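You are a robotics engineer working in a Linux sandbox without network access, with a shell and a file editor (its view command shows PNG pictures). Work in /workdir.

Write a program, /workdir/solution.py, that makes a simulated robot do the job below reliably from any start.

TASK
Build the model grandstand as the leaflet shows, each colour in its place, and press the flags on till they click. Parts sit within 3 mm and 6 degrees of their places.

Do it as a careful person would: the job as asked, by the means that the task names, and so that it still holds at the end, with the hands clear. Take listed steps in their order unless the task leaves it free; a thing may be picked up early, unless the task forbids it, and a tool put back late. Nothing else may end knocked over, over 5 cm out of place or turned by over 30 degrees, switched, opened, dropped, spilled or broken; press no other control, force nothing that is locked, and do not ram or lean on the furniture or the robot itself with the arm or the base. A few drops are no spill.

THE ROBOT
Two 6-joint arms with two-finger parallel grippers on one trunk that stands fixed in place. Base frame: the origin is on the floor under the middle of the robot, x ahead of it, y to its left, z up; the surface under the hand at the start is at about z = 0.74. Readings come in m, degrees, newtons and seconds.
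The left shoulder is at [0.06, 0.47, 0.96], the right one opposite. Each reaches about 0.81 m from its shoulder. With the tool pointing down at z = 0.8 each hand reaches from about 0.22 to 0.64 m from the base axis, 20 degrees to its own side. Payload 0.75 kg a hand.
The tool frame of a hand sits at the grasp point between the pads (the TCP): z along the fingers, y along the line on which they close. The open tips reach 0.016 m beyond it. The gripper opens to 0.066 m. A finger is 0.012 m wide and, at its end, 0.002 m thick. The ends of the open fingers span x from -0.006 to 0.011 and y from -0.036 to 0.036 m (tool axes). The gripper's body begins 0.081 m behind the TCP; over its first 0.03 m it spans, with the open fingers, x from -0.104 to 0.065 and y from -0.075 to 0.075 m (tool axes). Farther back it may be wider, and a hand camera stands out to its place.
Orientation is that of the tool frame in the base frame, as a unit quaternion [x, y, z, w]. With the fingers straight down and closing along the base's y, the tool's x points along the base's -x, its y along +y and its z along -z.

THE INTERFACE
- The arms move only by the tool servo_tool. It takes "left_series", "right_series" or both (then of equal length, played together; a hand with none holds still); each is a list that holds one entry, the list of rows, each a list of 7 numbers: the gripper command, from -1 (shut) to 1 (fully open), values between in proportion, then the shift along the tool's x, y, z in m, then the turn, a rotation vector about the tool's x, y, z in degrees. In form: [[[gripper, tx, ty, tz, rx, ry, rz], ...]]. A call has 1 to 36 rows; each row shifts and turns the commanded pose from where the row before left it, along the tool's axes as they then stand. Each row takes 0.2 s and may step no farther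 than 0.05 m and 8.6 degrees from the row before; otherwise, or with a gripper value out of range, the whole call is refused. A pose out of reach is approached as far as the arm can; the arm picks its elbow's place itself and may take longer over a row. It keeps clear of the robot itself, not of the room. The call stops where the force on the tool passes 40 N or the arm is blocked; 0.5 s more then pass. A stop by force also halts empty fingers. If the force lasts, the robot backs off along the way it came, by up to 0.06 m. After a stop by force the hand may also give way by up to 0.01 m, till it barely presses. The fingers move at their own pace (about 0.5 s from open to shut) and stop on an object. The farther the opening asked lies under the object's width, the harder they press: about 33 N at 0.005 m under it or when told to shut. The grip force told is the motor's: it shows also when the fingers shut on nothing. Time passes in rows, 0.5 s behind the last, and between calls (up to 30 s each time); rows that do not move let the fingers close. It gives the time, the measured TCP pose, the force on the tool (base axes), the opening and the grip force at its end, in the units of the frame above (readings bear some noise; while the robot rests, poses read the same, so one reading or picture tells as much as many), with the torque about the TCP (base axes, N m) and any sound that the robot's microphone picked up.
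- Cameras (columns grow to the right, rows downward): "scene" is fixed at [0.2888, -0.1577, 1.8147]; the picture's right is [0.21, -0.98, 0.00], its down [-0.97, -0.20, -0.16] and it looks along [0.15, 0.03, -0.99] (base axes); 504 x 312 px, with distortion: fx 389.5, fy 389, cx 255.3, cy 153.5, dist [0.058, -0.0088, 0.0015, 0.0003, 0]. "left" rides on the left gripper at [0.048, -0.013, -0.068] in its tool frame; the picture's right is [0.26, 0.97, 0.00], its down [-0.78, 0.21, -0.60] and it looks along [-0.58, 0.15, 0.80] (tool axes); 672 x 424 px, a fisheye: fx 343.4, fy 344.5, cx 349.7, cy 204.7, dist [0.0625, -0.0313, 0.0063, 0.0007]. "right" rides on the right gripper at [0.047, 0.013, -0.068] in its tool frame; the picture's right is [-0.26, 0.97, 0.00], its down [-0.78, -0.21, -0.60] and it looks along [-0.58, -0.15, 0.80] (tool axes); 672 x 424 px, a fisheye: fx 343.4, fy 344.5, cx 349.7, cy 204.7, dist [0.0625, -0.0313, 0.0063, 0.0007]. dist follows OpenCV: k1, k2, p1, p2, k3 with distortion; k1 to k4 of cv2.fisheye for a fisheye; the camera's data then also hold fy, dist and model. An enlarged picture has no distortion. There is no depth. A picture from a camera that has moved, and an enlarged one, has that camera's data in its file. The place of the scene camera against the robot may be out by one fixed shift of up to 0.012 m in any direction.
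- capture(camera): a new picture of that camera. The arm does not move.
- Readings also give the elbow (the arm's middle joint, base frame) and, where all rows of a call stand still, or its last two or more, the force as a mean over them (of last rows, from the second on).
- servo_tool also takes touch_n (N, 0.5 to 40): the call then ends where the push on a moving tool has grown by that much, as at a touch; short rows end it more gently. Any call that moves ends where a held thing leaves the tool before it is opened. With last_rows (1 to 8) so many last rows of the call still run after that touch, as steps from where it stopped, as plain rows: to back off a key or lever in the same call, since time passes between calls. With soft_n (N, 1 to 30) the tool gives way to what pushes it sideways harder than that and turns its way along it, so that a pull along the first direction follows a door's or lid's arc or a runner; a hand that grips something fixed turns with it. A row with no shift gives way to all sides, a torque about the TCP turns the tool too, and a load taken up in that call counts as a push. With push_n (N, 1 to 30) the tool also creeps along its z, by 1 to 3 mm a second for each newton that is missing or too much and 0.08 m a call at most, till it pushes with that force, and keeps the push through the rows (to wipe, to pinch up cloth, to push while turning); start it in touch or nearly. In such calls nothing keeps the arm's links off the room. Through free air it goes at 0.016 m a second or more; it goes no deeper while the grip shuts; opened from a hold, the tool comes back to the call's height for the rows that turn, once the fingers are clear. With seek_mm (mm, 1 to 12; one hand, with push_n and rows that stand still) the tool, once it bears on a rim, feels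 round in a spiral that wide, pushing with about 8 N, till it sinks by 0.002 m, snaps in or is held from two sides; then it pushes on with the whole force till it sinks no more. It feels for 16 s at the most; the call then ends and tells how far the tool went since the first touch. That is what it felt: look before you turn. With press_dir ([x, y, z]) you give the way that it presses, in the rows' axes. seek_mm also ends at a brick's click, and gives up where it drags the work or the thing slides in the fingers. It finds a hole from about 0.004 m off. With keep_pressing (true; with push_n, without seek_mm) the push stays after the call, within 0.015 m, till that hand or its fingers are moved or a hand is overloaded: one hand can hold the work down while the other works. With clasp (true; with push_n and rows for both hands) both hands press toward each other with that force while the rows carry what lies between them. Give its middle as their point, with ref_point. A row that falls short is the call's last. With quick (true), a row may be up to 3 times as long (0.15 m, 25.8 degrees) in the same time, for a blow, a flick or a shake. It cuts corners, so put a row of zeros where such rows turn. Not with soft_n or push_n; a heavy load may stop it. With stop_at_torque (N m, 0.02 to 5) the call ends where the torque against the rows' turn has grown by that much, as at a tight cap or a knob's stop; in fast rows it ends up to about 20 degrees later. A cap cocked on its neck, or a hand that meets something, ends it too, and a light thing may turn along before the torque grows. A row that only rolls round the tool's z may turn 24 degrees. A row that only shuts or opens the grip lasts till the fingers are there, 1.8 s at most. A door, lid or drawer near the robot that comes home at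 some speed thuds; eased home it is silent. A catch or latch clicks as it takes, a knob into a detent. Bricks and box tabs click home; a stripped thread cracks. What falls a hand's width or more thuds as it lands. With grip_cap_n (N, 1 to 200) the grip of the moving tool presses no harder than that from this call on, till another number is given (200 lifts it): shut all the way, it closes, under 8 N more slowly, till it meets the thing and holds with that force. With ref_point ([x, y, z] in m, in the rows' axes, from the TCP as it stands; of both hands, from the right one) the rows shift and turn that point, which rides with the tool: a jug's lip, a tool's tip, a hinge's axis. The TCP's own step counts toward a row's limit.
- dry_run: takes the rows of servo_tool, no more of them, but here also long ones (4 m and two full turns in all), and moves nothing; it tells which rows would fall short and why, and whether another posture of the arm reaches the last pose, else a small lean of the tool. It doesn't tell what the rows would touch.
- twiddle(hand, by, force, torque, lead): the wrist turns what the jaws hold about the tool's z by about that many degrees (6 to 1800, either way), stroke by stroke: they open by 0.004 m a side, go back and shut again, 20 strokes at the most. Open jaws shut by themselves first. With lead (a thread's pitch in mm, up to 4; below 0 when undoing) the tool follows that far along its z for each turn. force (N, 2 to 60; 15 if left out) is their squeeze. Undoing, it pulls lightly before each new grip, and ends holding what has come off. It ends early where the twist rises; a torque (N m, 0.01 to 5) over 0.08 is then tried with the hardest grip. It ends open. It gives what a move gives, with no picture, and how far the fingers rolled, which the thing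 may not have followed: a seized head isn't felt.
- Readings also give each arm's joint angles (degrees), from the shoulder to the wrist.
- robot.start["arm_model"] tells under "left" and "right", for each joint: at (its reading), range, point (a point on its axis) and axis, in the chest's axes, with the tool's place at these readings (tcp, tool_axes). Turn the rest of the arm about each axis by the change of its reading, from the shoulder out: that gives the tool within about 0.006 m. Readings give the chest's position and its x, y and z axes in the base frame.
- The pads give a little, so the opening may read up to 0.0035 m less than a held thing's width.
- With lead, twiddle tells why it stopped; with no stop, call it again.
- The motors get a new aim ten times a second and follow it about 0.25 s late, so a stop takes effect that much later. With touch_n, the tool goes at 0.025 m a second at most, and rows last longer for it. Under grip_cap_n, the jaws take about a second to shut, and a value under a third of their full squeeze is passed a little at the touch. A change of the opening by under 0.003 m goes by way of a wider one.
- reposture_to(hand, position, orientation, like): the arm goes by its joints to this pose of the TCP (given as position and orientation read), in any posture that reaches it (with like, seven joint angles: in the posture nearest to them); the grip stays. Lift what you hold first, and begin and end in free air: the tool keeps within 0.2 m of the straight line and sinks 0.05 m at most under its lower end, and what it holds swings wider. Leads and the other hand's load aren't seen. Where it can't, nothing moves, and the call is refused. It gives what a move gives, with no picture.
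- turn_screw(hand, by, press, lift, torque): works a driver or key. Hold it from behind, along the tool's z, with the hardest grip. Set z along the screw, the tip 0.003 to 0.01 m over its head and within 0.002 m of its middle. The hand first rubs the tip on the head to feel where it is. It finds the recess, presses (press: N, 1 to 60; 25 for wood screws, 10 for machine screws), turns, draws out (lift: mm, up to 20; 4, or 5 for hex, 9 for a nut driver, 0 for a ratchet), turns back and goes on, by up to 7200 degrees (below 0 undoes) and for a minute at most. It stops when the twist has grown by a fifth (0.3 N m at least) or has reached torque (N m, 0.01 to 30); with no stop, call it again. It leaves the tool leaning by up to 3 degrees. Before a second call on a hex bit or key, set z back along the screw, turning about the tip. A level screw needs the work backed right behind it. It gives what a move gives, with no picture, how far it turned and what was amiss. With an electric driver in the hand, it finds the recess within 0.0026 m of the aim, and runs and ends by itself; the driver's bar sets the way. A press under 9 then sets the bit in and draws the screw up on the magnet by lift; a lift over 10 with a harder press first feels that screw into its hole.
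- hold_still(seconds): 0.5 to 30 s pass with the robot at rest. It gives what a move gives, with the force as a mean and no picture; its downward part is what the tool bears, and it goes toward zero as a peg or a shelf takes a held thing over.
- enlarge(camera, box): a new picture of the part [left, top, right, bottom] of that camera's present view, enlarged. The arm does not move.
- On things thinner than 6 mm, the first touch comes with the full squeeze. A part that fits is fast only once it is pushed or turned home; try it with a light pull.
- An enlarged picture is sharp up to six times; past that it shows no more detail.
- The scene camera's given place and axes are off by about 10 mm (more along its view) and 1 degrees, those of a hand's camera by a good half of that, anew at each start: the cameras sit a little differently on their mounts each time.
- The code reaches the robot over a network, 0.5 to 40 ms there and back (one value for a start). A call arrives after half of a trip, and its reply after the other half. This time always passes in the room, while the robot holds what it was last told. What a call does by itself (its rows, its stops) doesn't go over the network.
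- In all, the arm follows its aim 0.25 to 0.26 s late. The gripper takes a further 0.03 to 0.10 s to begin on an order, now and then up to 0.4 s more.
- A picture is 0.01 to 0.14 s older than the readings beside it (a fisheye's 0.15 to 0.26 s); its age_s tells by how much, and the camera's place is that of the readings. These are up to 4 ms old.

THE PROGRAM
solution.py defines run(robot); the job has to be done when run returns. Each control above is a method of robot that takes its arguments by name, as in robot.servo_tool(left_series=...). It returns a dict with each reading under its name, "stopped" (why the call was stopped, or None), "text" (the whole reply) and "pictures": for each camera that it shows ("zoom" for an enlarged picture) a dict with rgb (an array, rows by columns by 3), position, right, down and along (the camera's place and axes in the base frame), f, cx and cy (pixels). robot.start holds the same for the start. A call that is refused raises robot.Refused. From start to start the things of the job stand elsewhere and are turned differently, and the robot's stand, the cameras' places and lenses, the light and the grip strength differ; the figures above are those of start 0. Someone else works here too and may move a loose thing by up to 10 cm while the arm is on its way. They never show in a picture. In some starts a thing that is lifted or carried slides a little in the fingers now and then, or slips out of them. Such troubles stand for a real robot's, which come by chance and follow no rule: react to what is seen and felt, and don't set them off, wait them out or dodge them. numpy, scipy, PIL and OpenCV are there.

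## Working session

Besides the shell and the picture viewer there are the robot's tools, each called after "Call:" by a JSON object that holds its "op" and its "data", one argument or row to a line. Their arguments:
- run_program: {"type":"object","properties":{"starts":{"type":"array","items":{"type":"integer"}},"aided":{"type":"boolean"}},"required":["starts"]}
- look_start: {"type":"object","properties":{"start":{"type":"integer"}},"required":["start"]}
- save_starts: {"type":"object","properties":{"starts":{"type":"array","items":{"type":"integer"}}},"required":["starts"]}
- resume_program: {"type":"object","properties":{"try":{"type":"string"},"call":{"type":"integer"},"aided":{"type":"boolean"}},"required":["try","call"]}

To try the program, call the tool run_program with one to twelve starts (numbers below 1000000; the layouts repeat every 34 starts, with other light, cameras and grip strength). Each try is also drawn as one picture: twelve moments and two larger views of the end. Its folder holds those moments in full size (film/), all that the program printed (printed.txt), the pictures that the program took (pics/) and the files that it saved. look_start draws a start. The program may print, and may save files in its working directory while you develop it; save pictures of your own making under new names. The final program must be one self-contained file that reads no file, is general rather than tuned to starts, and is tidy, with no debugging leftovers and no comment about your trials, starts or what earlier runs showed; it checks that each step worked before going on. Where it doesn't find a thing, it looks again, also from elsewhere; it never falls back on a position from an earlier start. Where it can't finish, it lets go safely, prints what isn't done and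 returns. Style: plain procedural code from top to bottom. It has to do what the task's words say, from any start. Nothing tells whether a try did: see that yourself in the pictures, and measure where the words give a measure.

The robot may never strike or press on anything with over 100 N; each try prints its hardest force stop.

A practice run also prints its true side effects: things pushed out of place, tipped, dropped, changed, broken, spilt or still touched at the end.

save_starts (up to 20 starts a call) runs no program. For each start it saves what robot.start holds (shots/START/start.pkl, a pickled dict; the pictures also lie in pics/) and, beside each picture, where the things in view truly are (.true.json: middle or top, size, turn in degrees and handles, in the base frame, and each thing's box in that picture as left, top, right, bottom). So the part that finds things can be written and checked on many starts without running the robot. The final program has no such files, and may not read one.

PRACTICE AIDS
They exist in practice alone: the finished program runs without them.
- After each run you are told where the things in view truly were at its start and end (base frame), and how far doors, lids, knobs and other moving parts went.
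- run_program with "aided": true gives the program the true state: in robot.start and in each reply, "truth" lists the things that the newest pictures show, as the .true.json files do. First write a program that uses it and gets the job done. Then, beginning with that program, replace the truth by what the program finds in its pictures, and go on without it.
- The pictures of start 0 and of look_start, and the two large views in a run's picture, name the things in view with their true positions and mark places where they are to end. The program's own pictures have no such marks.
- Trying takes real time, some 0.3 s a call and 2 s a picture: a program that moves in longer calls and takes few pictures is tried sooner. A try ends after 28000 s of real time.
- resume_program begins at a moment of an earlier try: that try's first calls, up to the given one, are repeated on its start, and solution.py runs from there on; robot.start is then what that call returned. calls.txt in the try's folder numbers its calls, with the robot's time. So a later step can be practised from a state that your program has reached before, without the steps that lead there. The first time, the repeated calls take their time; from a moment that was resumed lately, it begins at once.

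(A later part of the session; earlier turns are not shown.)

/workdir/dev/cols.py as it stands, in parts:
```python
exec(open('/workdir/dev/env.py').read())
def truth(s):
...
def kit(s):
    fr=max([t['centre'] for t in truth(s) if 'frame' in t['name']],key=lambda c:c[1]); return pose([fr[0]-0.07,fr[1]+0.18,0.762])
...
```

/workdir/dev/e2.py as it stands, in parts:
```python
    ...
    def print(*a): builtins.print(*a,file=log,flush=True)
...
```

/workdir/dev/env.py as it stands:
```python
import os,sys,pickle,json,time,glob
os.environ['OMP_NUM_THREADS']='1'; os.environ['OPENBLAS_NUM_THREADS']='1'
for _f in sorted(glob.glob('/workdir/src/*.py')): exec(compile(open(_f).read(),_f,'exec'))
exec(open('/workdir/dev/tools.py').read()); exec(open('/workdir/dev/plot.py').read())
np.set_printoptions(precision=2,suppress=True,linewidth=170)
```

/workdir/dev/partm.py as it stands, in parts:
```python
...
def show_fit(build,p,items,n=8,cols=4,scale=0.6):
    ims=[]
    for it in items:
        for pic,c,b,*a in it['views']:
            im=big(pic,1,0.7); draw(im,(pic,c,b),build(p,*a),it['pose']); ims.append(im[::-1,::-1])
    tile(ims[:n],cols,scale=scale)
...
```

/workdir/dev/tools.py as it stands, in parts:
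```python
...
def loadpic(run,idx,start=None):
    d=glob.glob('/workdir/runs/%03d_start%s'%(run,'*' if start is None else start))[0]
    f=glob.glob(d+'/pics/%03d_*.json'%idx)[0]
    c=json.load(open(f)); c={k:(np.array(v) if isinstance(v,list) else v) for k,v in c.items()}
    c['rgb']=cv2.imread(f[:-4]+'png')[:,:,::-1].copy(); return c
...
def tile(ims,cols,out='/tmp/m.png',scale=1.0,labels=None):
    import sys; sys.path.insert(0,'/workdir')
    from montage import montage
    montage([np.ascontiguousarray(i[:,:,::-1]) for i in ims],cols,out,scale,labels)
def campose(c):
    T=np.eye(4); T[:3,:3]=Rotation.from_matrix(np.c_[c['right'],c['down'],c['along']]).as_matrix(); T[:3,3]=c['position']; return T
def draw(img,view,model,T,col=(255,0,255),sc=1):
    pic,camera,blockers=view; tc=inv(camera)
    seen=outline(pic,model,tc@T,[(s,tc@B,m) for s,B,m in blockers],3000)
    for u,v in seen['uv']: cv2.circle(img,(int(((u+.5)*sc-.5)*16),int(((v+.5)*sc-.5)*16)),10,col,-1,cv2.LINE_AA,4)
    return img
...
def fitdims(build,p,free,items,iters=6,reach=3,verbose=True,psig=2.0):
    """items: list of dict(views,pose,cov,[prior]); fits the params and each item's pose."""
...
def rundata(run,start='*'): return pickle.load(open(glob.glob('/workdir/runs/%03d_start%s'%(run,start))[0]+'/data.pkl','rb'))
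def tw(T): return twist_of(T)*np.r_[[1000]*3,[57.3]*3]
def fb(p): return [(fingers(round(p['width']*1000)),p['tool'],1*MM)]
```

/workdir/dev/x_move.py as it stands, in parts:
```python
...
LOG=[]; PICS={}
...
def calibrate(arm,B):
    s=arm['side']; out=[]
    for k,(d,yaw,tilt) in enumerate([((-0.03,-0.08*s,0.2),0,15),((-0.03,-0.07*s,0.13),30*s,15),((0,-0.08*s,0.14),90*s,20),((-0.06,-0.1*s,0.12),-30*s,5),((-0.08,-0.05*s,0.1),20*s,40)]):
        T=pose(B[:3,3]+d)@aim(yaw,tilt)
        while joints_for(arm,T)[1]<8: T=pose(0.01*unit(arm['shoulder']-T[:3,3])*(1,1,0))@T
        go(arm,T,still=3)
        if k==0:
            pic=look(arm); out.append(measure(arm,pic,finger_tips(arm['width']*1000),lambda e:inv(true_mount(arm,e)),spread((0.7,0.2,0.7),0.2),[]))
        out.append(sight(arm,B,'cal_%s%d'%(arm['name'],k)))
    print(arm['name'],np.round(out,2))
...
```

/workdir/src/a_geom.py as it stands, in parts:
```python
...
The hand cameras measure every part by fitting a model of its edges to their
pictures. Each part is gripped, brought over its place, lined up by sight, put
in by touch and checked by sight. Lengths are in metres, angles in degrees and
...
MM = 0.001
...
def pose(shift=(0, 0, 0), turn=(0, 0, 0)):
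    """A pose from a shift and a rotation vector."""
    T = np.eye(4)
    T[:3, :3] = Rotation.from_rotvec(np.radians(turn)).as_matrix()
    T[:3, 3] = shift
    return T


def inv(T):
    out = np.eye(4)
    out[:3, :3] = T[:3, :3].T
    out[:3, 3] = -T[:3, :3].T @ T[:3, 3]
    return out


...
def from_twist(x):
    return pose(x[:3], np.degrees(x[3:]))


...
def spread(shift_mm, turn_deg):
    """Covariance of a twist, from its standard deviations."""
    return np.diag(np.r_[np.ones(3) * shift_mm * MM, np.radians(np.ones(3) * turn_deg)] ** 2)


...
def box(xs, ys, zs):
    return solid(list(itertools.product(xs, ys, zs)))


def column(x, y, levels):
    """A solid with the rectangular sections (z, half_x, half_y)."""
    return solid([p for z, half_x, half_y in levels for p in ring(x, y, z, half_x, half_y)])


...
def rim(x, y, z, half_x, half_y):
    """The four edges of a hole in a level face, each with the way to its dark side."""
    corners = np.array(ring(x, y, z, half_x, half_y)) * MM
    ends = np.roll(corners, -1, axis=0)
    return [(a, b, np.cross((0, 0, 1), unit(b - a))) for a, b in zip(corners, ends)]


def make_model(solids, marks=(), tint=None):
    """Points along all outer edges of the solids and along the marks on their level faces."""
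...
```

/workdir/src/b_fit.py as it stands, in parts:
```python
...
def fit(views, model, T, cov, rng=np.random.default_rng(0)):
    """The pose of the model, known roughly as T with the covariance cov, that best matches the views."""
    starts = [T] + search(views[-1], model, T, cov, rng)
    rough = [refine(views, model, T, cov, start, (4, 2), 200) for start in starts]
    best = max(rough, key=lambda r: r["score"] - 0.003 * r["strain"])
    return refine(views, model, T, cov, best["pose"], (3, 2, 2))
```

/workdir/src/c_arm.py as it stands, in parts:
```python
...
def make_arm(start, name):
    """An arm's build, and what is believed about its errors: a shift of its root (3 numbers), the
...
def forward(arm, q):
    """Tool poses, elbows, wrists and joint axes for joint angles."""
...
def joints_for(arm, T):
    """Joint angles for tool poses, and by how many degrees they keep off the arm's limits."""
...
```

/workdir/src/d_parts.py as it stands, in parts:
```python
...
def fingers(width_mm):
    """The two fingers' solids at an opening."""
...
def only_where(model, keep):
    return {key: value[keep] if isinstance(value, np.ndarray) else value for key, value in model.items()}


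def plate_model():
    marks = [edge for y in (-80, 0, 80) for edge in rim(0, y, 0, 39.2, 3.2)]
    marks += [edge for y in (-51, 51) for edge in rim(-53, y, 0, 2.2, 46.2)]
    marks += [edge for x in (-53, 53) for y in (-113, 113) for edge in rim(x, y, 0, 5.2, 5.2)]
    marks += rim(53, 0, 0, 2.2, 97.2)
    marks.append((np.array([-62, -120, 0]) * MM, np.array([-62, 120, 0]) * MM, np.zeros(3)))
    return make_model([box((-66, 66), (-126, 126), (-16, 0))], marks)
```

```bash
cd /workdir; cat > /tmp/a.py <<'E'
exec(open('/workdir/dev/env.py').read())
st=pickle.load(open('shots/1/start.pkl','rb')); A={n:make_arm(st,n) for n in('left','right')}
print(repr(st['left_orientation']),repr(st['left_position']),repr(st['left_joint angles']),list(st['pictures']['left']['right']))
def loads(arm,q):
    T,elbow,wrist,(across,roll,pitch)=forward(arm,q); hand=T[:3,2]
    return np.array([np.cross(elbow-arm['shoulder'],across)[2]/0.3,np.cross(wrist-elbow,across)[2]/0.3,np.cross(hand,across)[2],np.cross(hand,roll)[2]*arm['side'],np.cross(hand,pitch)[2]])
for f in sorted(glob.glob('runs/*/data.pkl')):
    try: LOG,P=pickle.load(open(f,'rb'))
    except Exception as e: continue
    if not isinstance(LOG,list) or not LOG or not isinstance(LOG[0],dict) or 'c' not in LOG[0]: continue
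    for n in A:
        L=[l for l in LOG if l['arm']==n]
        bad=[i for i,l in enumerate(L) if np.abs(l['q1']-l['q']).max()>4]
        if '012' in f: L=L[:(22 if n=='right' else 40)]
        elif bad: L=L[:bad[0]]
        if len(L)<8: continue
        X=[];Y=[];J=[]
        for l in L:
            C=forward(A[n],l['c'])[0]; ld=loads(A[n],l['q1']); mv=l['q1']-l['q0']
            E=np.array([joints_for(A[n],from_twist(s)@C)[0]-l['c'] for s in np.eye(6)*1e-5]).T/1e-5*np.r_[[1e-3]*3,[1/57.3]*3]
            for j in range(6):
                if abs(mv[j])<0.3: continue
                r=np.zeros(6+6+7); r[:6]=-E[j]; r[6+j]=np.sign(mv[j])
                if j==1: r[12:15]=ld[:3]
                if j==2: r[15:17]=ld[1:3]
                if j==3: r[17]=ld[3]
                if j==4: r[18]=ld[4]
                X.append(r);Y.append((l['c']-l['q1'])[j]);J.append(j)
        X,Y,J=map(np.array,(X,Y,J)); c=np.linalg.solve(X.T@X+1e-3*np.eye(19),X.T@Y); r=Y-X@c
        print(f,n,len(L),'E',c[:6],'band',c[6:12],'k',c[12:],'res',np.array([r[J==j].std() for j in range(6)]))
E
python /tmp/a.py
```

```text
[0.003, 1.0, 0.008, -0.005] [0.3506, 0.0296, 0.959] [56.6, 38.0, 0.0, 52.3, 0.0, 90.9, 56.3] [np.float64(-0.2514), np.float64(0.9677), np.float64(0.0182)]
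runs/012_start1/data.pkl left 40 E [  9.2  -18.03   7.15  -1.05  -0.53  -0.11] band [0.08 0.82 0.32 0.07 0.17 0.1 ] k [-1.31 -0.08 -0.04 -0.52 -0.57 -0.2  -0.82] res [0.14 0.22 0.39 0.21 0.37 0.3 ]
runs/012_start1/data.pkl right 22 E [ 8.68  3.89  0.95  0.1  -0.36 -0.07] band [0.03 0.54 0.44 0.09 0.31 0.09] k [-1.03  0.32 -0.01 -0.89 -0.13 -0.98  0.78] res [0.11 0.35 0.39 0.09 0.24 0.17]
runs/013_start1/data.pkl left 14 E [  6.83 -14.41   4.19  -0.79  -0.37   0.03] band [0.12 0.54 0.27 0.1  0.05 0.16] k [-0.75  0.09 -0.17 -0.49  0.19 -0.22 -0.65] res [0.12 0.52 0.39 0.19 0.23 0.24]
runs/013_start1/data.pkl right 11 E [ 9.29  3.74  2.25  0.25 -0.47  0.18] band [0.1  0.33 0.19 0.16 0.36 0.02] k [-0.16 -0.32 -0.97 -1.01  1.42  0.21  0.28] res [0.08 0.34 0.19 0.24 0.2  0.24]
```

```bash
cd /workdir; cat > /tmp/a.py <<'E'
exec(open('/workdir/dev/env.py').read()); exec(open('/workdir/dev/partm.py').read())
LOG,P=rundata(13); LOG2,P2=rundata(12)
PL=plate_model()
def kit_m(p):
    s=[box((p['X0'],p['X1']),(p['Y0'],p['Y1']),(-22,-16.05)),box((-66,66),(-126,126),(-16,0))]
    for y in (-180,-232,-284): s.append(column(70,y,[(-16,p['fx'],p['fy']),(-16+p['fh'],p['fx'],p['fy'])]))
    for x in (40,95):
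        for y in (-345,-397): s.append(column(x,y,[(-16,p['px'],p['px']),(-16+p['ph'],p['px'],p['px'])]))
    s.append(column(-25,-290,[(-16,p['wx'],p['wy']),(-16+p['wh'],p['wx'],p['wy'])]))
    for y in (-220,-355): s.append(column(-87,y,[(-16,p['bx'],p['by']),(-16+p['bh'],p['bx'],p['by'])]))
    marks = [edge for y in (-80, 0, 80) for edge in rim(0, y, 0, 39.2, 3.2)]
    marks += [edge for y in (-51, 51) for edge in rim(-53, y, 0, 2.2, 46.2)]
    marks += [edge for x in (-53, 53) for y in (-113, 113) for edge in rim(x, y, 0, 5.2, 5.2)]
    marks += rim(53, 0, 0, 2.2, 97.2)
    return make_model(s,marks)
p=dict(X0=-193,X1=128,Y0=-426,Y1=424,fx=45.3,fy=9.3,fh=7.7,px=11.2,ph=14,wx=8.2,wy=103.3,wh=19.5,bx=8.3,by=52.2,bh=7.8)
B=pose((0.425,-0.075,0.762))
parts=[box((31,109),(y-3,y+3),(-16,46)) for y in (-180,-232,-284)]+[box((x-5,x+5),(y-5,y+5),(-16,105)) for x in(40,95) for y in(-345,-397)]+[box((-27,-23),(-387,-193),(-16,84))]+[box((-89,-85),(y-46,y+46),(-16,16)) for y in(-220,-355)]
parts+=[box((-10,116),(156,404),(-16,-8))]+[box((x-12,x+12),(180,380),(-16,3)) for x in(-163,-109,-55)]
items=[];M=kit_m(p)
for D,names in((P,['cal_right%d'%k for k in range(5)]+['cal_left%d'%k for k in range(5)]+['lying1','flag0','roof0','roof1','roof2','row0','row1','row2','row3','fig0','fig1']),(P2,['frame_hover','post_hover','wall_hover','board_hover','frame_open','post_open','board_open','wall_open'])):
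    for n in names:
        v=(D[n],D[n]['camera'],fb(D[n])+[(parts,B,0.5*MM)])
        r=fit([v],M,B,spread(3,0.6)); print(n,tw(inv(B)@r['pose']),round(r['score'],2),r['count'])
        if r['score']>0.5: items.append(dict(views=[v],pose=r['pose'],cov=spread(3,0.6),n=n))
p=fitdims(kit_m,p,list(p),items,iters=6)
show_fit(kit_m,p,[i for i in items if i['n'] in('cal_right0','lying1','roof1','row0','wall_hover','board_hover')],6,2,1.1)
E
python /tmp/a.py
```

```text
cal_right0 [-1.21 -7.03  0.76 -0.06 -0.15 -2.25] 0.36 500
cal_right1 [-0.01  1.12 -0.84  0.17 -0.04  0.23] 0.79 500
cal_right2 [ 0.79  0.09 -1.07 -0.24 -0.35 -0.23] 0.88 500
cal_right3 [-1.36 -0.35 -0.27  0.32 -0.71  0.52] 0.63 500
cal_right4 [-0.6   0.92  0.41  0.32  0.07  0.14] 0.79 500
cal_left0 [-1.85 -9.34  4.61 -1.11 -0.23 -0.85] 0.28 500
cal_left1 [ 0.04 -0.02  0.59 -0.02  0.05 -0.02] 0.79 370
cal_left2 [ 0.83  0.77 -0.06 -0.01 -0.31 -0.06] 0.68 500
cal_left3 [-0.94 -0.61  0.08 -0.01 -0.06 -0.09] 0.87 500
cal_left4 [-0.43 -0.42  0.89 -0.11  0.01  0.06] 0.72 488
lying1 [ 4.03 -1.48 -1.08  0.21  0.88  0.02] 0.69 272
flag0 [-2.6  -2.05 -0.22 -0.51  0.61  0.16] 0.66 294
roof0 [-3.52  2.14 -1.96  0.14 -0.34 -0.02] 0.88 342
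roof1 [-3.56 -1.18 -4.56 -0.2  -0.19  0.26] 0.81 182
roof2 [-0.9   3.71 -0.33  0.02 -0.26 -0.12] 0.71 500
row0 [-2.2   1.36 -0.62  0.23 -0.1  -0.16] 0.9 340
row1 [-2.61  1.13 -2.    0.24  0.24  0.03] 0.94 500
row2 [-4.75  3.61 -3.31  0.32  0.24  0.04] 0.8 376
row3 [-3.73  0.08 -4.03  0.1  -0.13 -0.04] 0.67 500
fig0 [ 0.74  1.54  0.14  0.3   0.15 -0.03] 0.92 500
fig1 [ 0.64  1.03 -0.56 -0.    0.11  0.11] 0.94 500
frame_hover [ 0.04  0.03 -0.26  0.26  0.2  -0.13] 0.55 500
post_hover [ 3.43 -0.89  0.48  0.49 -0.06  0.14] 0.65 500
wall_hover [-0.57  0.53 -0.17  0.23  0.04 -0.11] 0.73 500
board_hover [-2.08  0.08 -0.05  0.   -0.03 -0.16] 0.88 422
frame_open [-0.03 -0.15 -0.02  0.22  0.08 -0.09] 0.62 303
post_open [ 4.81 -0.17  0.34  0.39 -0.37  0.13] 0.71 500
board_open [-3.64 -1.55 -7.34 -0.29  0.44 -0.17] 0.87 297
wall_open [-1.29  0.25 -1.68  0.03  0.54  0.43] 0.69 500
X0=-192.65(0.10) X1=131.19(0.08) Y0=-427.21(0.13) Y1=425.19(0.27) fx=40.68(0.05) fy=9.54(0.04) fh=5.90(0.08) px=11.17(0.03) ph=13.22(0.17) wx=3.36(0.09) wy=103.62(0.12) wh=17.85(0.13) bx=6.85(0.08) by=52.44(0.07) bh=6.04(0.13) | med resid 0.19 px
```

View /tmp/m.png

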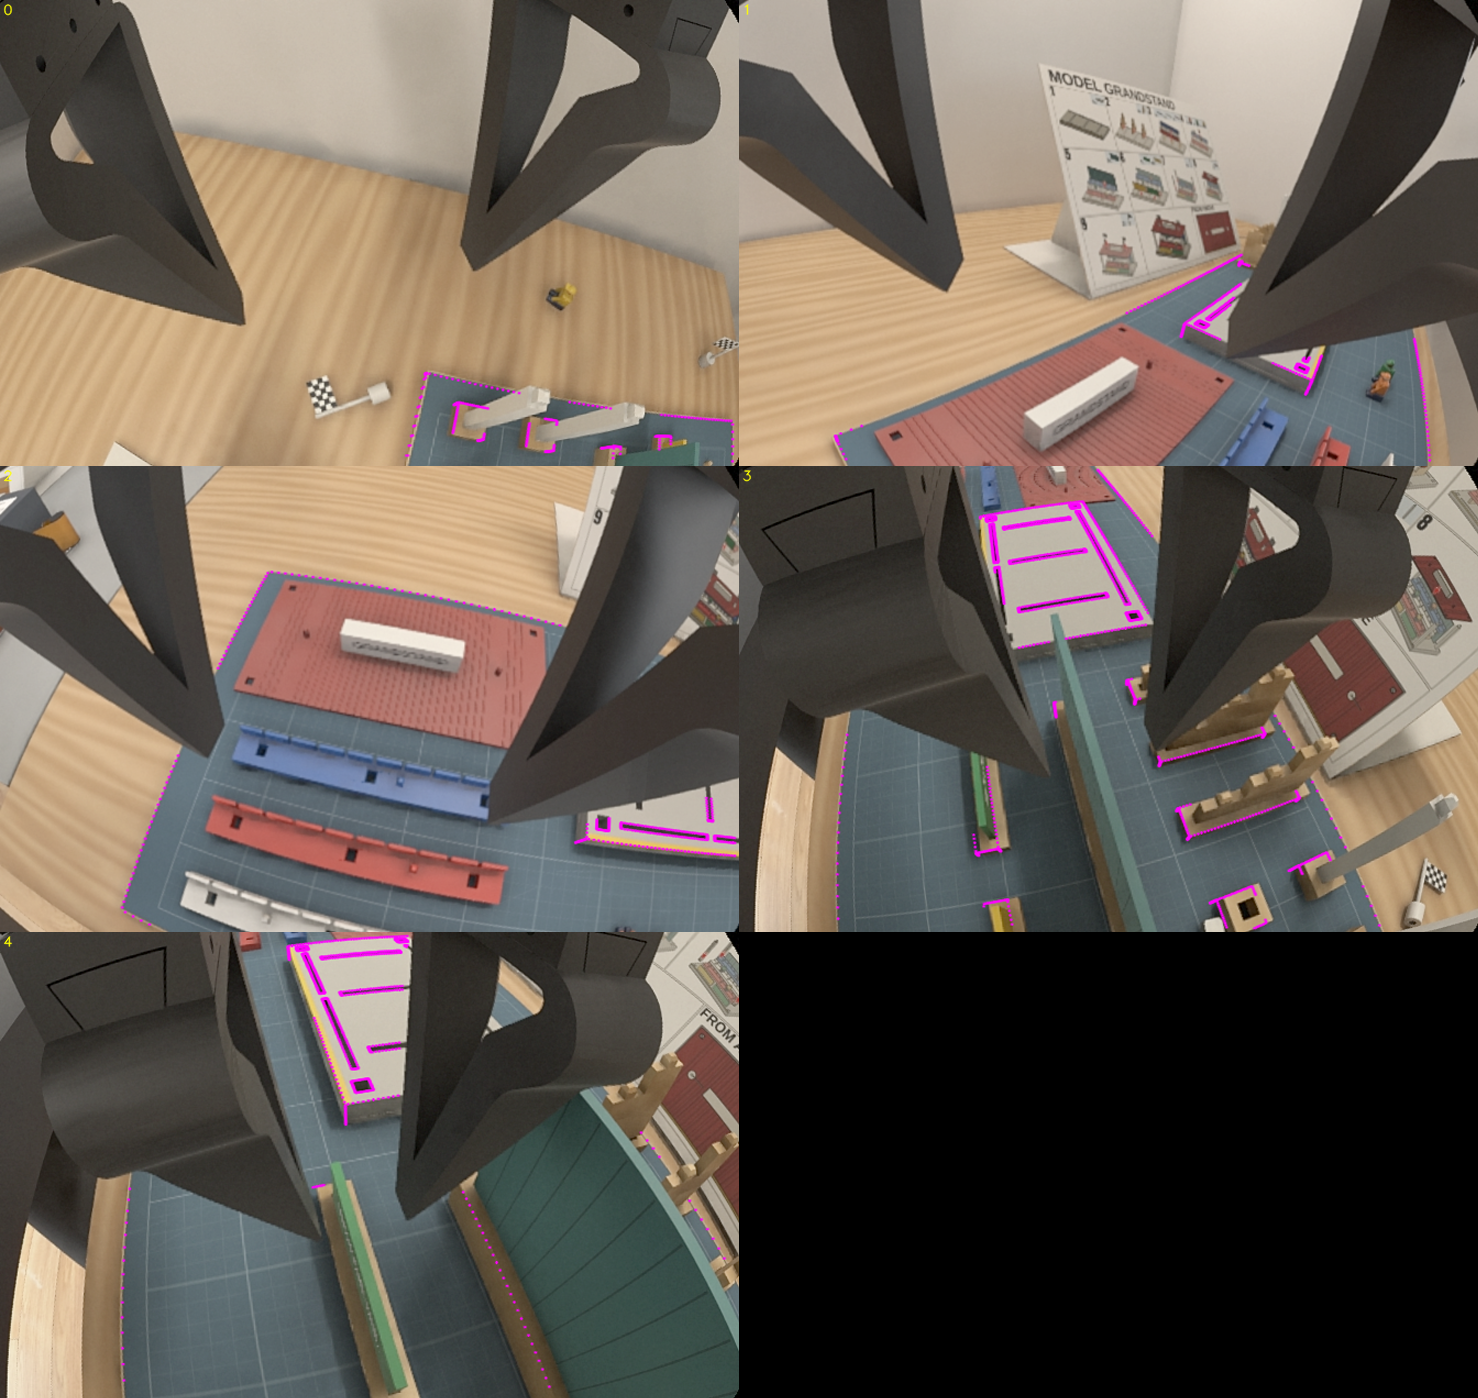

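```bash
cd /workdir; sed -i 's/(-22,-16.05)/(-22,-16.15)/; s/X0=-193,X1=128,Y0=-426,Y1=424/X0=-192.6,X1=131,Y0=-427,Y1=425/; s/; print(n,tw(inv(B)@r\[.pose.\]),round(r\[.score.\],2),r\[.count.\])/; print(n,round(r["score"],2),end=", ")/' /tmp/a.py; sed -i 's/^p=fitdims.*/p=fitdims(kit_m,p,list(p),items,iters=5,reach=2,psig=0.5)/' /tmp/a.py; python /tmp/a.py
```

```text
cal_right0 0.29, cal_right1 0.81, cal_right2 0.95, cal_right3 0.61, cal_right4 0.76, cal_left0 0.29, cal_left1 0.81, cal_left2 0.59, cal_left3 0.95, cal_left4 0.66, lying1 0.66, flag0 0.68, roof0 0.93, roof1 0.78, roof2 0.69, row0 0.91, row1 0.89, row2 0.77, row3 0.63, fig0 0.96, fig1 0.95, frame_hover 0.53, post_hover 0.6, wall_hover 0.68, board_hover 0.81, frame_open 0.54, post_open 0.64, board_open 0.79, wall_open 0.66, X0=-192.78(0.11) X1=131.26(0.08) Y0=-428.17(0.11) Y1=425.31(0.23) fx=45.07(0.04) fy=9.58(0.04) fh=6.78(0.07) px=11.35(0.02) ph=13.30(0.11) wx=7.45(0.07) wy=103.77(0.09) wh=18.55(0.12) bx=6.57(0.07) by=52.64(0.06) bh=6.46(0.13) | med resid 0.26 px
```

View /tmp/m.png

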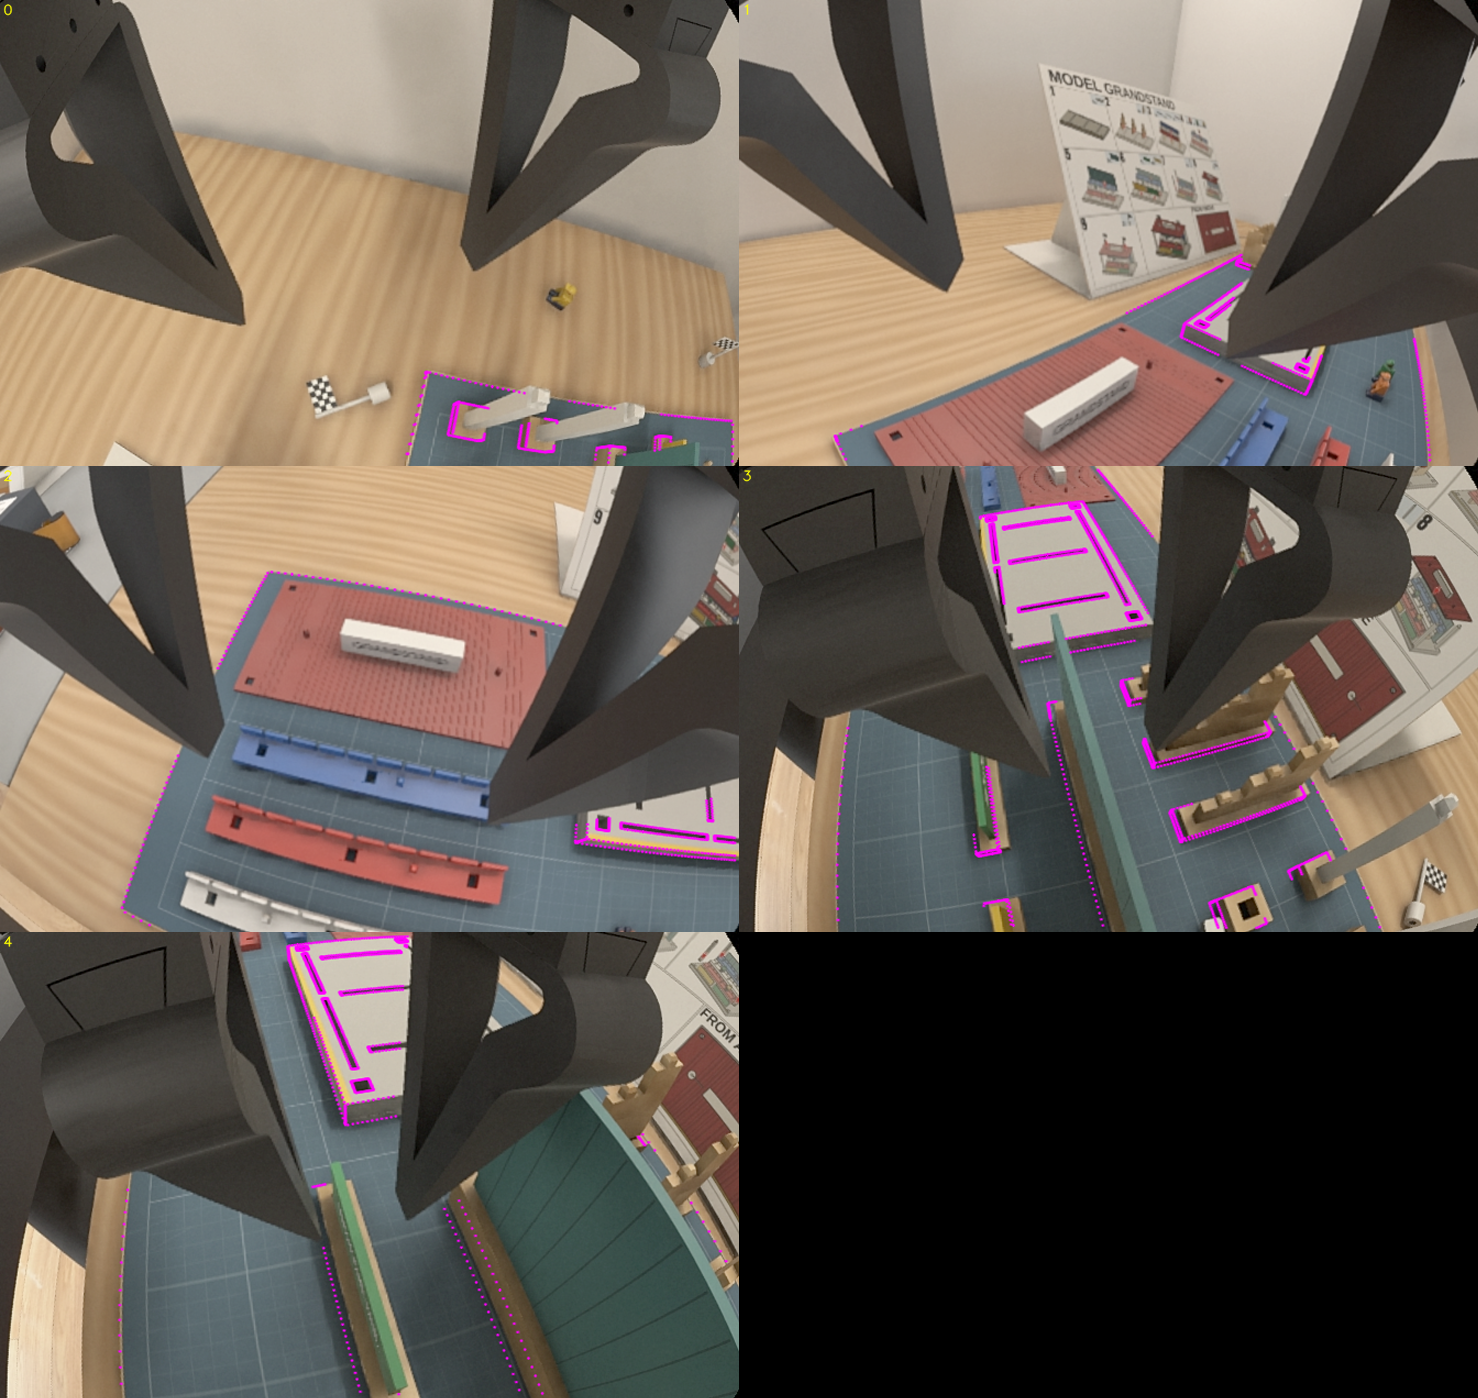

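```bash
cd /workdir; ls runs/007_start0/pics | head -30 | tr '\n' ' '; python - <<'E'
s=open('/tmp/a.py').read()
head=s[:s.index('items=[]')]
open('/tmp/a.py','w').write("__name__='x'; exec(open('/workdir/dev/cols.py').read())\n"+head+'''
p=dict(X0=-193,X1=131,Y0=-427,Y1=425,fx=45.3,fy=9.3,fh=7.7,px=11.2,ph=14,wx=8.2,wy=103.3,wh=19.5,bx=8.3,by=52.2,bh=7.8)
items=[];M=kit_m(p)
for s in (0,4,11,15):
    B=kit(s); st=pickle.load(open('shots/%d/start.pkl'%s,'rb'))
    for f in sorted(glob.glob('runs/007_start%d/pics/*.json'%s)):
        idx=int(os.path.basename(f)[:3]); h=f.split('_')[-1][:-5]
        if idx==0 or h not in('left','right'): continue
        pic=loadpic(7,idx,s); C=campose(pic); a=make_arm(st,h); bl=[(fingers(66),C@inv(a['mount']),4*MM)]
        r=max((fit([(pic,C,bl)],PL,B,spread((14,14,8),(2,2,3.5))) for _ in range(2)),key=lambda r:r['score'])
        if r['score']<0.6 or r['count']<100: continue
        T=r['pose']; v=(pic,C,bl+[(parts[:10],T,0.5*MM)]); r2=fit([v],M,T,spread(0.5,0.3)); print(s,idx,round(r['score'],2),round(r2['score'],2),end=', ')
        items.append(dict(views=[v],pose=r2['pose'],cov=spread(3,0.6),n=(s,idx,h)))
p=fitdims(kit_m,p,list(p),items,iters=6,reach=2,psig=1)
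show_fit(kit_m,p,[i for i in items if i['n'][2]=='right'][::2],4,2,1.2)
''')
E
python /tmp/a.py
```

```text
000_left.json 000_left.png 000_right.json 000_right.png 000_scene.json 000_scene.png 004_right.json 004_right.png 005_zoom.json 005_zoom.png 007_right.json 007_right.png 009_right.json 009_right.png 010_zoom.json 010_zoom.png 013_right.json 013_right.png 015_left.json 015_left.png 0 4 0.98 0.58, 0 7 0.89 0.65, 0 13 0.96 0.61, 4 7 0.9 0.65, 4 13 0.92 0.56, 4 15 0.94 0.84, 11 7 0.91 0.69, 11 9 0.75 0.35, 11 13 0.91 0.66, 11 15 0.91 0.82, 15 7 0.89 0.48, 15 9 0.87 0.31, 15 13 0.82 0.52, 15 15 0.97 0.69, X0=-192.40(0.12) X1=131.68(0.15) Y0=-426.66(0.10) Y1=427.02(0.44) fx=42.10(0.09) fy=8.55(0.07) fh=3.10(0.21) px=11.32(0.04) ph=12.29(0.23) wx=8.10(0.10) wy=103.18(0.11) wh=16.61(0.38) bx=8.19(0.06) by=52.17(0.09) bh=5.22(0.27) | med resid 0.38 px
```

View /tmp/m.png

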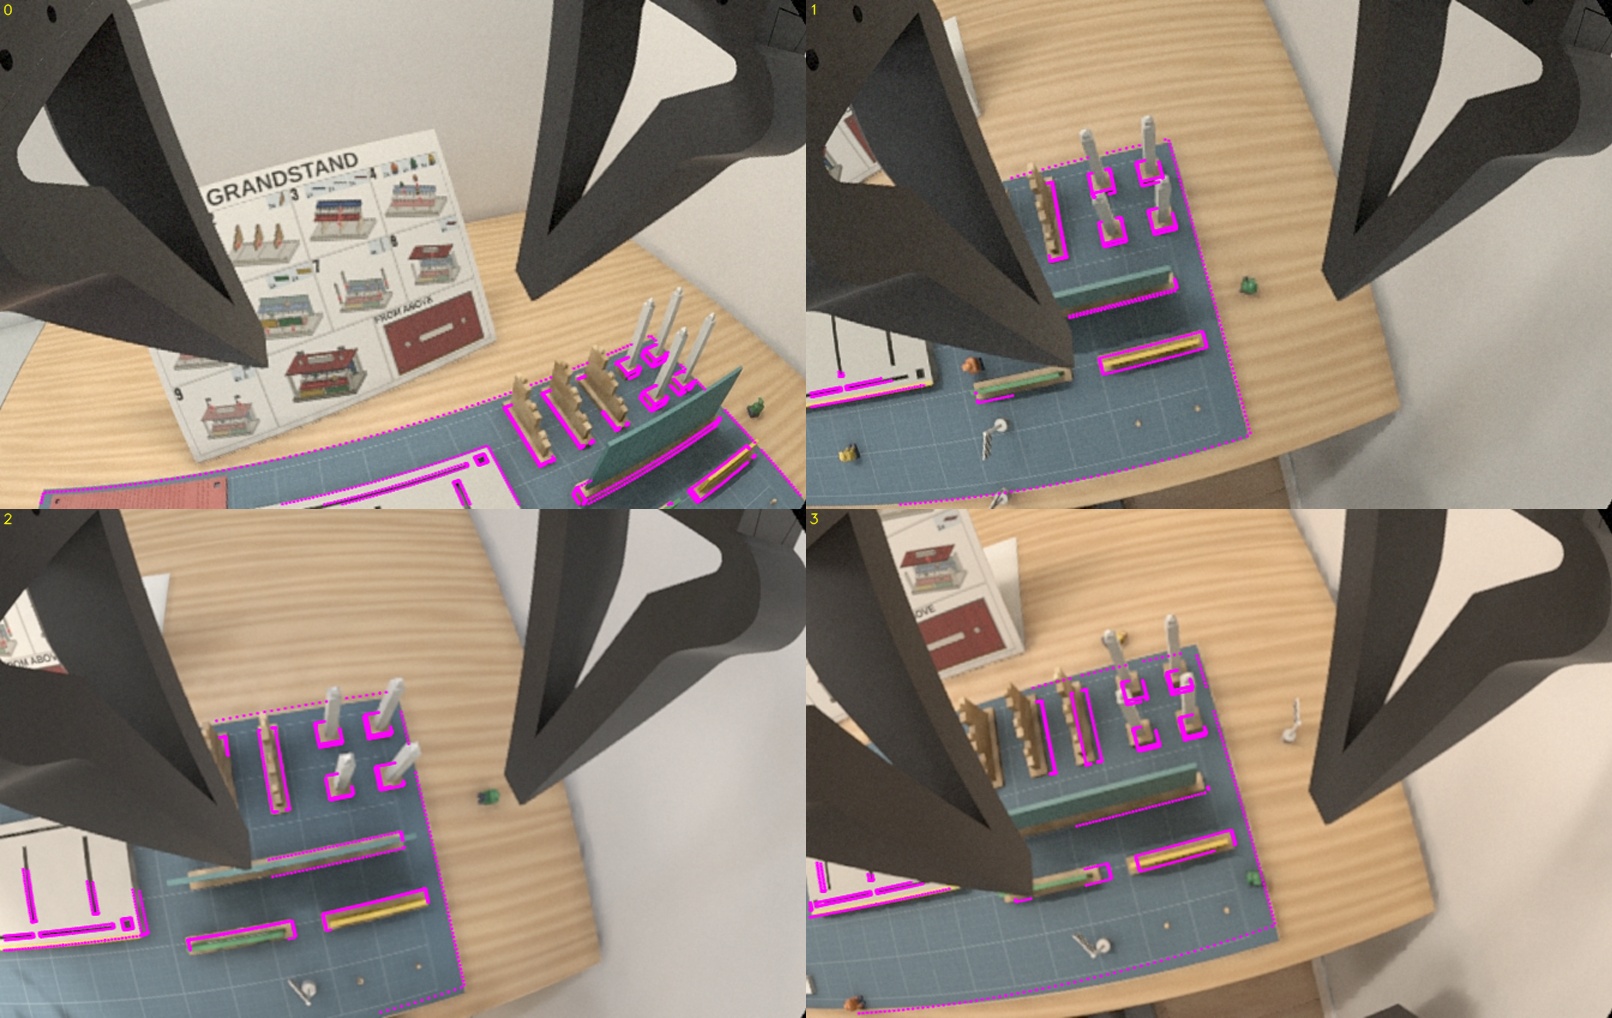

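```bash
cd /workdir; python - <<'E'
s=open('/tmp/a.py').read()
head=s[:s.index('items=[]')]
open('/tmp/a.py','w').write(head+'''
p=dict(X0=-192.5,X1=131.5,Y0=-427,Y1=427,fx=45.2,fy=9.2,fh=8,px=11.2,ph=14,wx=8.2,wy=103.2,wh=20,bx=8.2,by=52.2,bh=8)
M=kit_m(p); H=only_where(M,(M['at'][:,1]<-0.13)&(M['at'][:,2]>-0.0161)); PLm=only_where(M,(np.abs(M['at'][:,1])<0.13)&(M['at'][:,2]>-0.0161)); ims=[]
for n in ('frame_hover','post_hover','wall_hover','board_hover'):
    D=P2; v=(D[n],D[n]['camera'],fb(D[n])+[(parts,B,0.5*MM)])
    for nm,m in(('all',M),('holders',H),('plate',PLm)):
        for k in range(2):
            r=fit([v],m,B,spread(3,0.6)); print(n,nm,tw(inv(B)@r['pose']),round(r['score'],2),r['count'])
        if nm=='holders' and n in('wall_hover','board_hover'): ims.append(draw(big(D[n],1.3,0.7),v,M,r['pose'],sc=1.3)[::-1,::-1])
tile(ims,2)
''')
E
python /tmp/a.py
```

```text
frame_hover all [-0.28 -0.26 -0.86  0.35 -0.6   0.15] 0.52 500
frame_hover all [-0.28 -0.26 -0.86  0.35 -0.6   0.15] 0.52 500
frame_hover holders [ 4.49 -0.51 -2.56  0.02 -0.1   0.1 ] 0.69 500
frame_hover holders [ 4.49 -0.5  -2.56  0.02 -0.1   0.1 ] 0.69 500
frame_hover plate [-0.19 -0.24 -0.18  0.1   0.12  0.  ] 0.92 185
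frame_hover plate [-0.2  -0.25 -0.15  0.1   0.12  0.  ] 0.92 185
post_hover all [ 3.82 -0.78 -1.44  0.23 -0.13  0.08] 0.59 500
post_hover all [ 3.77 -0.8  -1.38  0.24 -0.13  0.09] 0.59 500
post_hover holders [ 4.   -0.73 -1.51  0.24 -0.16  0.06] 0.68 500
post_hover holders [ 3.96 -0.74 -1.49  0.24 -0.16  0.06] 0.68 500
post_hover plate [-0.62  0.5  -0.4   0.27 -0.1   0.08] 0.91 102
post_hover plate [-0.62  0.5  -0.4   0.27 -0.1   0.08] 0.91 102
wall_hover all [-0.57  0.37 -0.06  0.13  0.16 -0.02] 0.67 500
wall_hover all [-0.58  0.29  0.01  0.13  0.15 -0.02] 0.67 500
wall_hover holders [ 4.06  0.65 -2.67  0.11  0.14  0.09] 0.64 500
wall_hover holders [ 4.07  0.64 -2.65  0.11  0.15  0.09] 0.64 500
wall_hover plate [-0.53  0.28  0.04  0.08  0.27  0.  ] 0.93 500
wall_hover plate [-0.54  0.27  0.05  0.08  0.27  0.  ] 0.93 500
board_hover all [-2.17 -0.13  0.04  0.    0.1  -0.18] 0.81 409
board_hover all [-2.17 -0.1   0.03 -0.    0.09 -0.18] 0.81 408
board_hover holders [ 2.17  0.14 -1.52  0.25  0.56  0.04] 0.72 180
board_hover holders [ 2.15  0.14 -1.5   0.25  0.56  0.04] 0.72 180
board_hover plate [-2.19 -0.12 -0.02  0.04  0.24 -0.19] 0.91 500
board_hover plate [-2.19 -0.12 -0.02  0.04  0.24 -0.19] 0.91 500
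```

View /tmp/m.png

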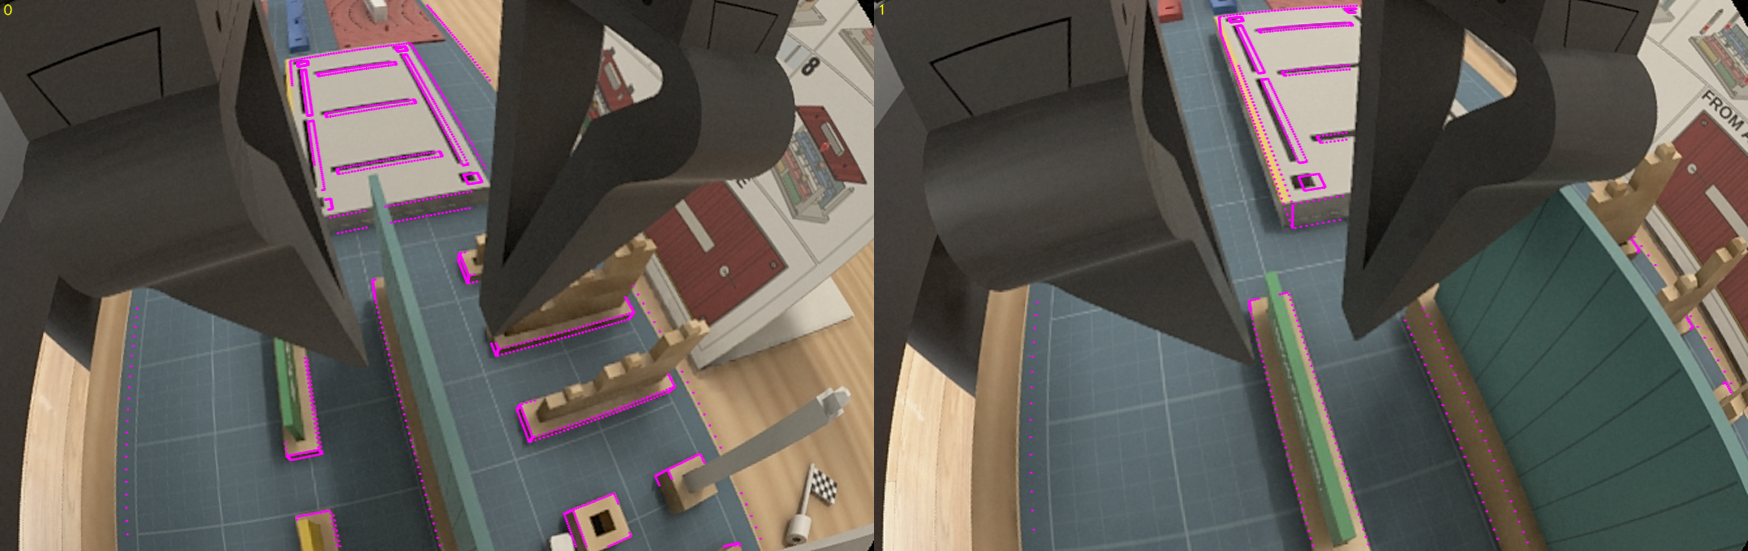

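```bash
cd /workdir; cat > /tmp/a.py <<'E'
exec(open('/workdir/dev/env.py').read()); exec(open('/workdir/dev/partm.py').read())
LOG,P=rundata(13); LOG2,P2=rundata(12)
PL=plate_model()
def kit_m(p):
    z=-p['hb']; ox,oy=p['ox'],p['oy']
    s=[box((p['X0'],p['X1']),(p['Y0'],p['Y1']),(z-6,z-0.15)),box((-p['Bx'],p['Bx']),(-p['By'],p['By']),(z,0))]
    for y in (-180,-232,-284): s.append(column(70+ox,y+oy,[(z,p['fx'],p['fy']),(z+p['fh'],p['fx'],p['fy'])]))
    for x in (40,95):
        for y in (-345,-397): s.append(column(x+ox,y+oy,[(z,p['px'],p['px']),(z+p['ph'],p['px'],p['px'])]))
    s.append(column(-25+ox,-290+oy,[(z,p['wx'],p['wy']),(z+p['wh'],p['wx'],p['wy'])]))
    for y in (-220,-355): s.append(column(-87+ox,y+oy,[(z,p['bx'],p['by']),(z+p['bh'],p['bx'],p['by'])]))
    marks = [edge for y in (-80, 0, 80) for edge in rim(0, y, 0, 39.2, 3.2)]
    marks += [edge for y in (-51, 51) for edge in rim(-53, y, 0, 2.2, 46.2)]
    marks += [edge for x in (-53, 53) for y in (-113, 113) for edge in rim(x, y, 0, 5.2, 5.2)]
    marks += rim(53, 0, 0, 2.2, 97.2)
    return make_model(s,marks)
p=dict(hb=18,ox=4.5,oy=0,Bx=66,By=126,X0=-192.5,X1=131.5,Y0=-427,Y1=427,fx=45.2,fy=9.2,fh=8,px=11.2,ph=14,wx=8.2,wy=103.2,wh=20,bx=8.2,by=52.2,bh=8)
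B=pose((0.425,-0.075,0.762))
parts=[box((31,109),(y-3,y+3),(-16,46)) for y in (-180,-232,-284)]+[box((x-5,x+5),(y-5,y+5),(-16,105)) for x in(40,95) for y in(-345,-397)]+[box((-27,-23),(-387,-193),(-16,84))]+[box((-89,-85),(y-46,y+46),(-16,16)) for y in(-220,-355)]
parts+=[box((-10,116),(156,404),(-16,-8))]+[box((x-12,x+12),(180,380),(-16,3)) for x in(-163,-109,-55)]
for it_ in range(2):
  items=[];M=kit_m(p)
  for D,names in((P,['cal_right%d'%k for k in range(1,5)]+['cal_left%d'%k for k in range(1,5)]+['lying1','flag0','roof0','roof1','roof2','row0','row1','row2','row3','fig0','fig1']),(P2,['frame_hover','post_hover','wall_hover','board_hover','frame_open','post_open','board_open','wall_open'])):
    for n in names:
        v=(D[n],D[n]['camera'],fb(D[n])+[(parts,B@pose((0.0045,0,-0.002)),1*MM)])
        r=fit([v],M,B,spread(3,0.6)); print(n,round(r['score'],2),end=', ') if it_ else 0
        if r['score']>0.5: items.append(dict(views=[v],pose=r['pose'],cov=spread(3,0.6),n=n))
  p=fitdims(kit_m,p,list(p),items,iters=4,reach=2,psig=1)
show_fit(kit_m,p,[i for i in items if i['n'] in('post_hover','frame_hover','wall_hover','board_hover')],6,2,1.1)
E
python /tmp/a.py
```

```text
hb=17.62(0.06) ox=5.06(0.04) oy=-0.06(0.05) Bx=65.94(0.03) By=125.99(0.04) X0=-193.17(0.10) X1=133.00(0.08) Y0=-428.15(0.11) Y1=428.09(0.26) fx=45.34(0.03) fy=9.45(0.03) fh=7.37(0.06) px=11.34(0.02) ph=13.49(0.09) wx=8.27(0.04) wy=103.52(0.07) wh=19.46(0.10) bx=8.46(0.04) by=52.47(0.06) bh=7.33(0.11) | med resid 0.17 px
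cal_right1 0.89, cal_right2 0.96, cal_right3 0.86, cal_right4 0.9, cal_left1 0.92, cal_left2 0.81, cal_left3 0.94, cal_left4 0.87, lying1 0.77, flag0 0.74, roof0 0.92, roof1 0.83, roof2 0.75, row0 0.89, row1 0.85, row2 0.79, row3 0.72, fig0 0.94, fig1 0.93, frame_hover 0.81, post_hover 0.73, wall_hover 0.82, board_hover 0.87, frame_open 0.77, post_open 0.7, board_open 0.86, wall_open 0.83, hb=17.62(0.06) ox=5.04(0.04) oy=-0.09(0.05) Bx=65.94(0.03) By=125.99(0.04) X0=-193.33(0.10) X1=132.98(0.08) Y0=-428.22(0.11) Y1=427.75(0.26) fx=45.33(0.03) fy=9.45(0.03) fh=7.37(0.06) px=11.33(0.02) ph=13.50(0.09) wx=8.27(0.04) wy=103.53(0.07) wh=19.47(0.10) bx=8.47(0.04) by=52.47(0.06) bh=7.34(0.11) | med resid 0.17 px
```

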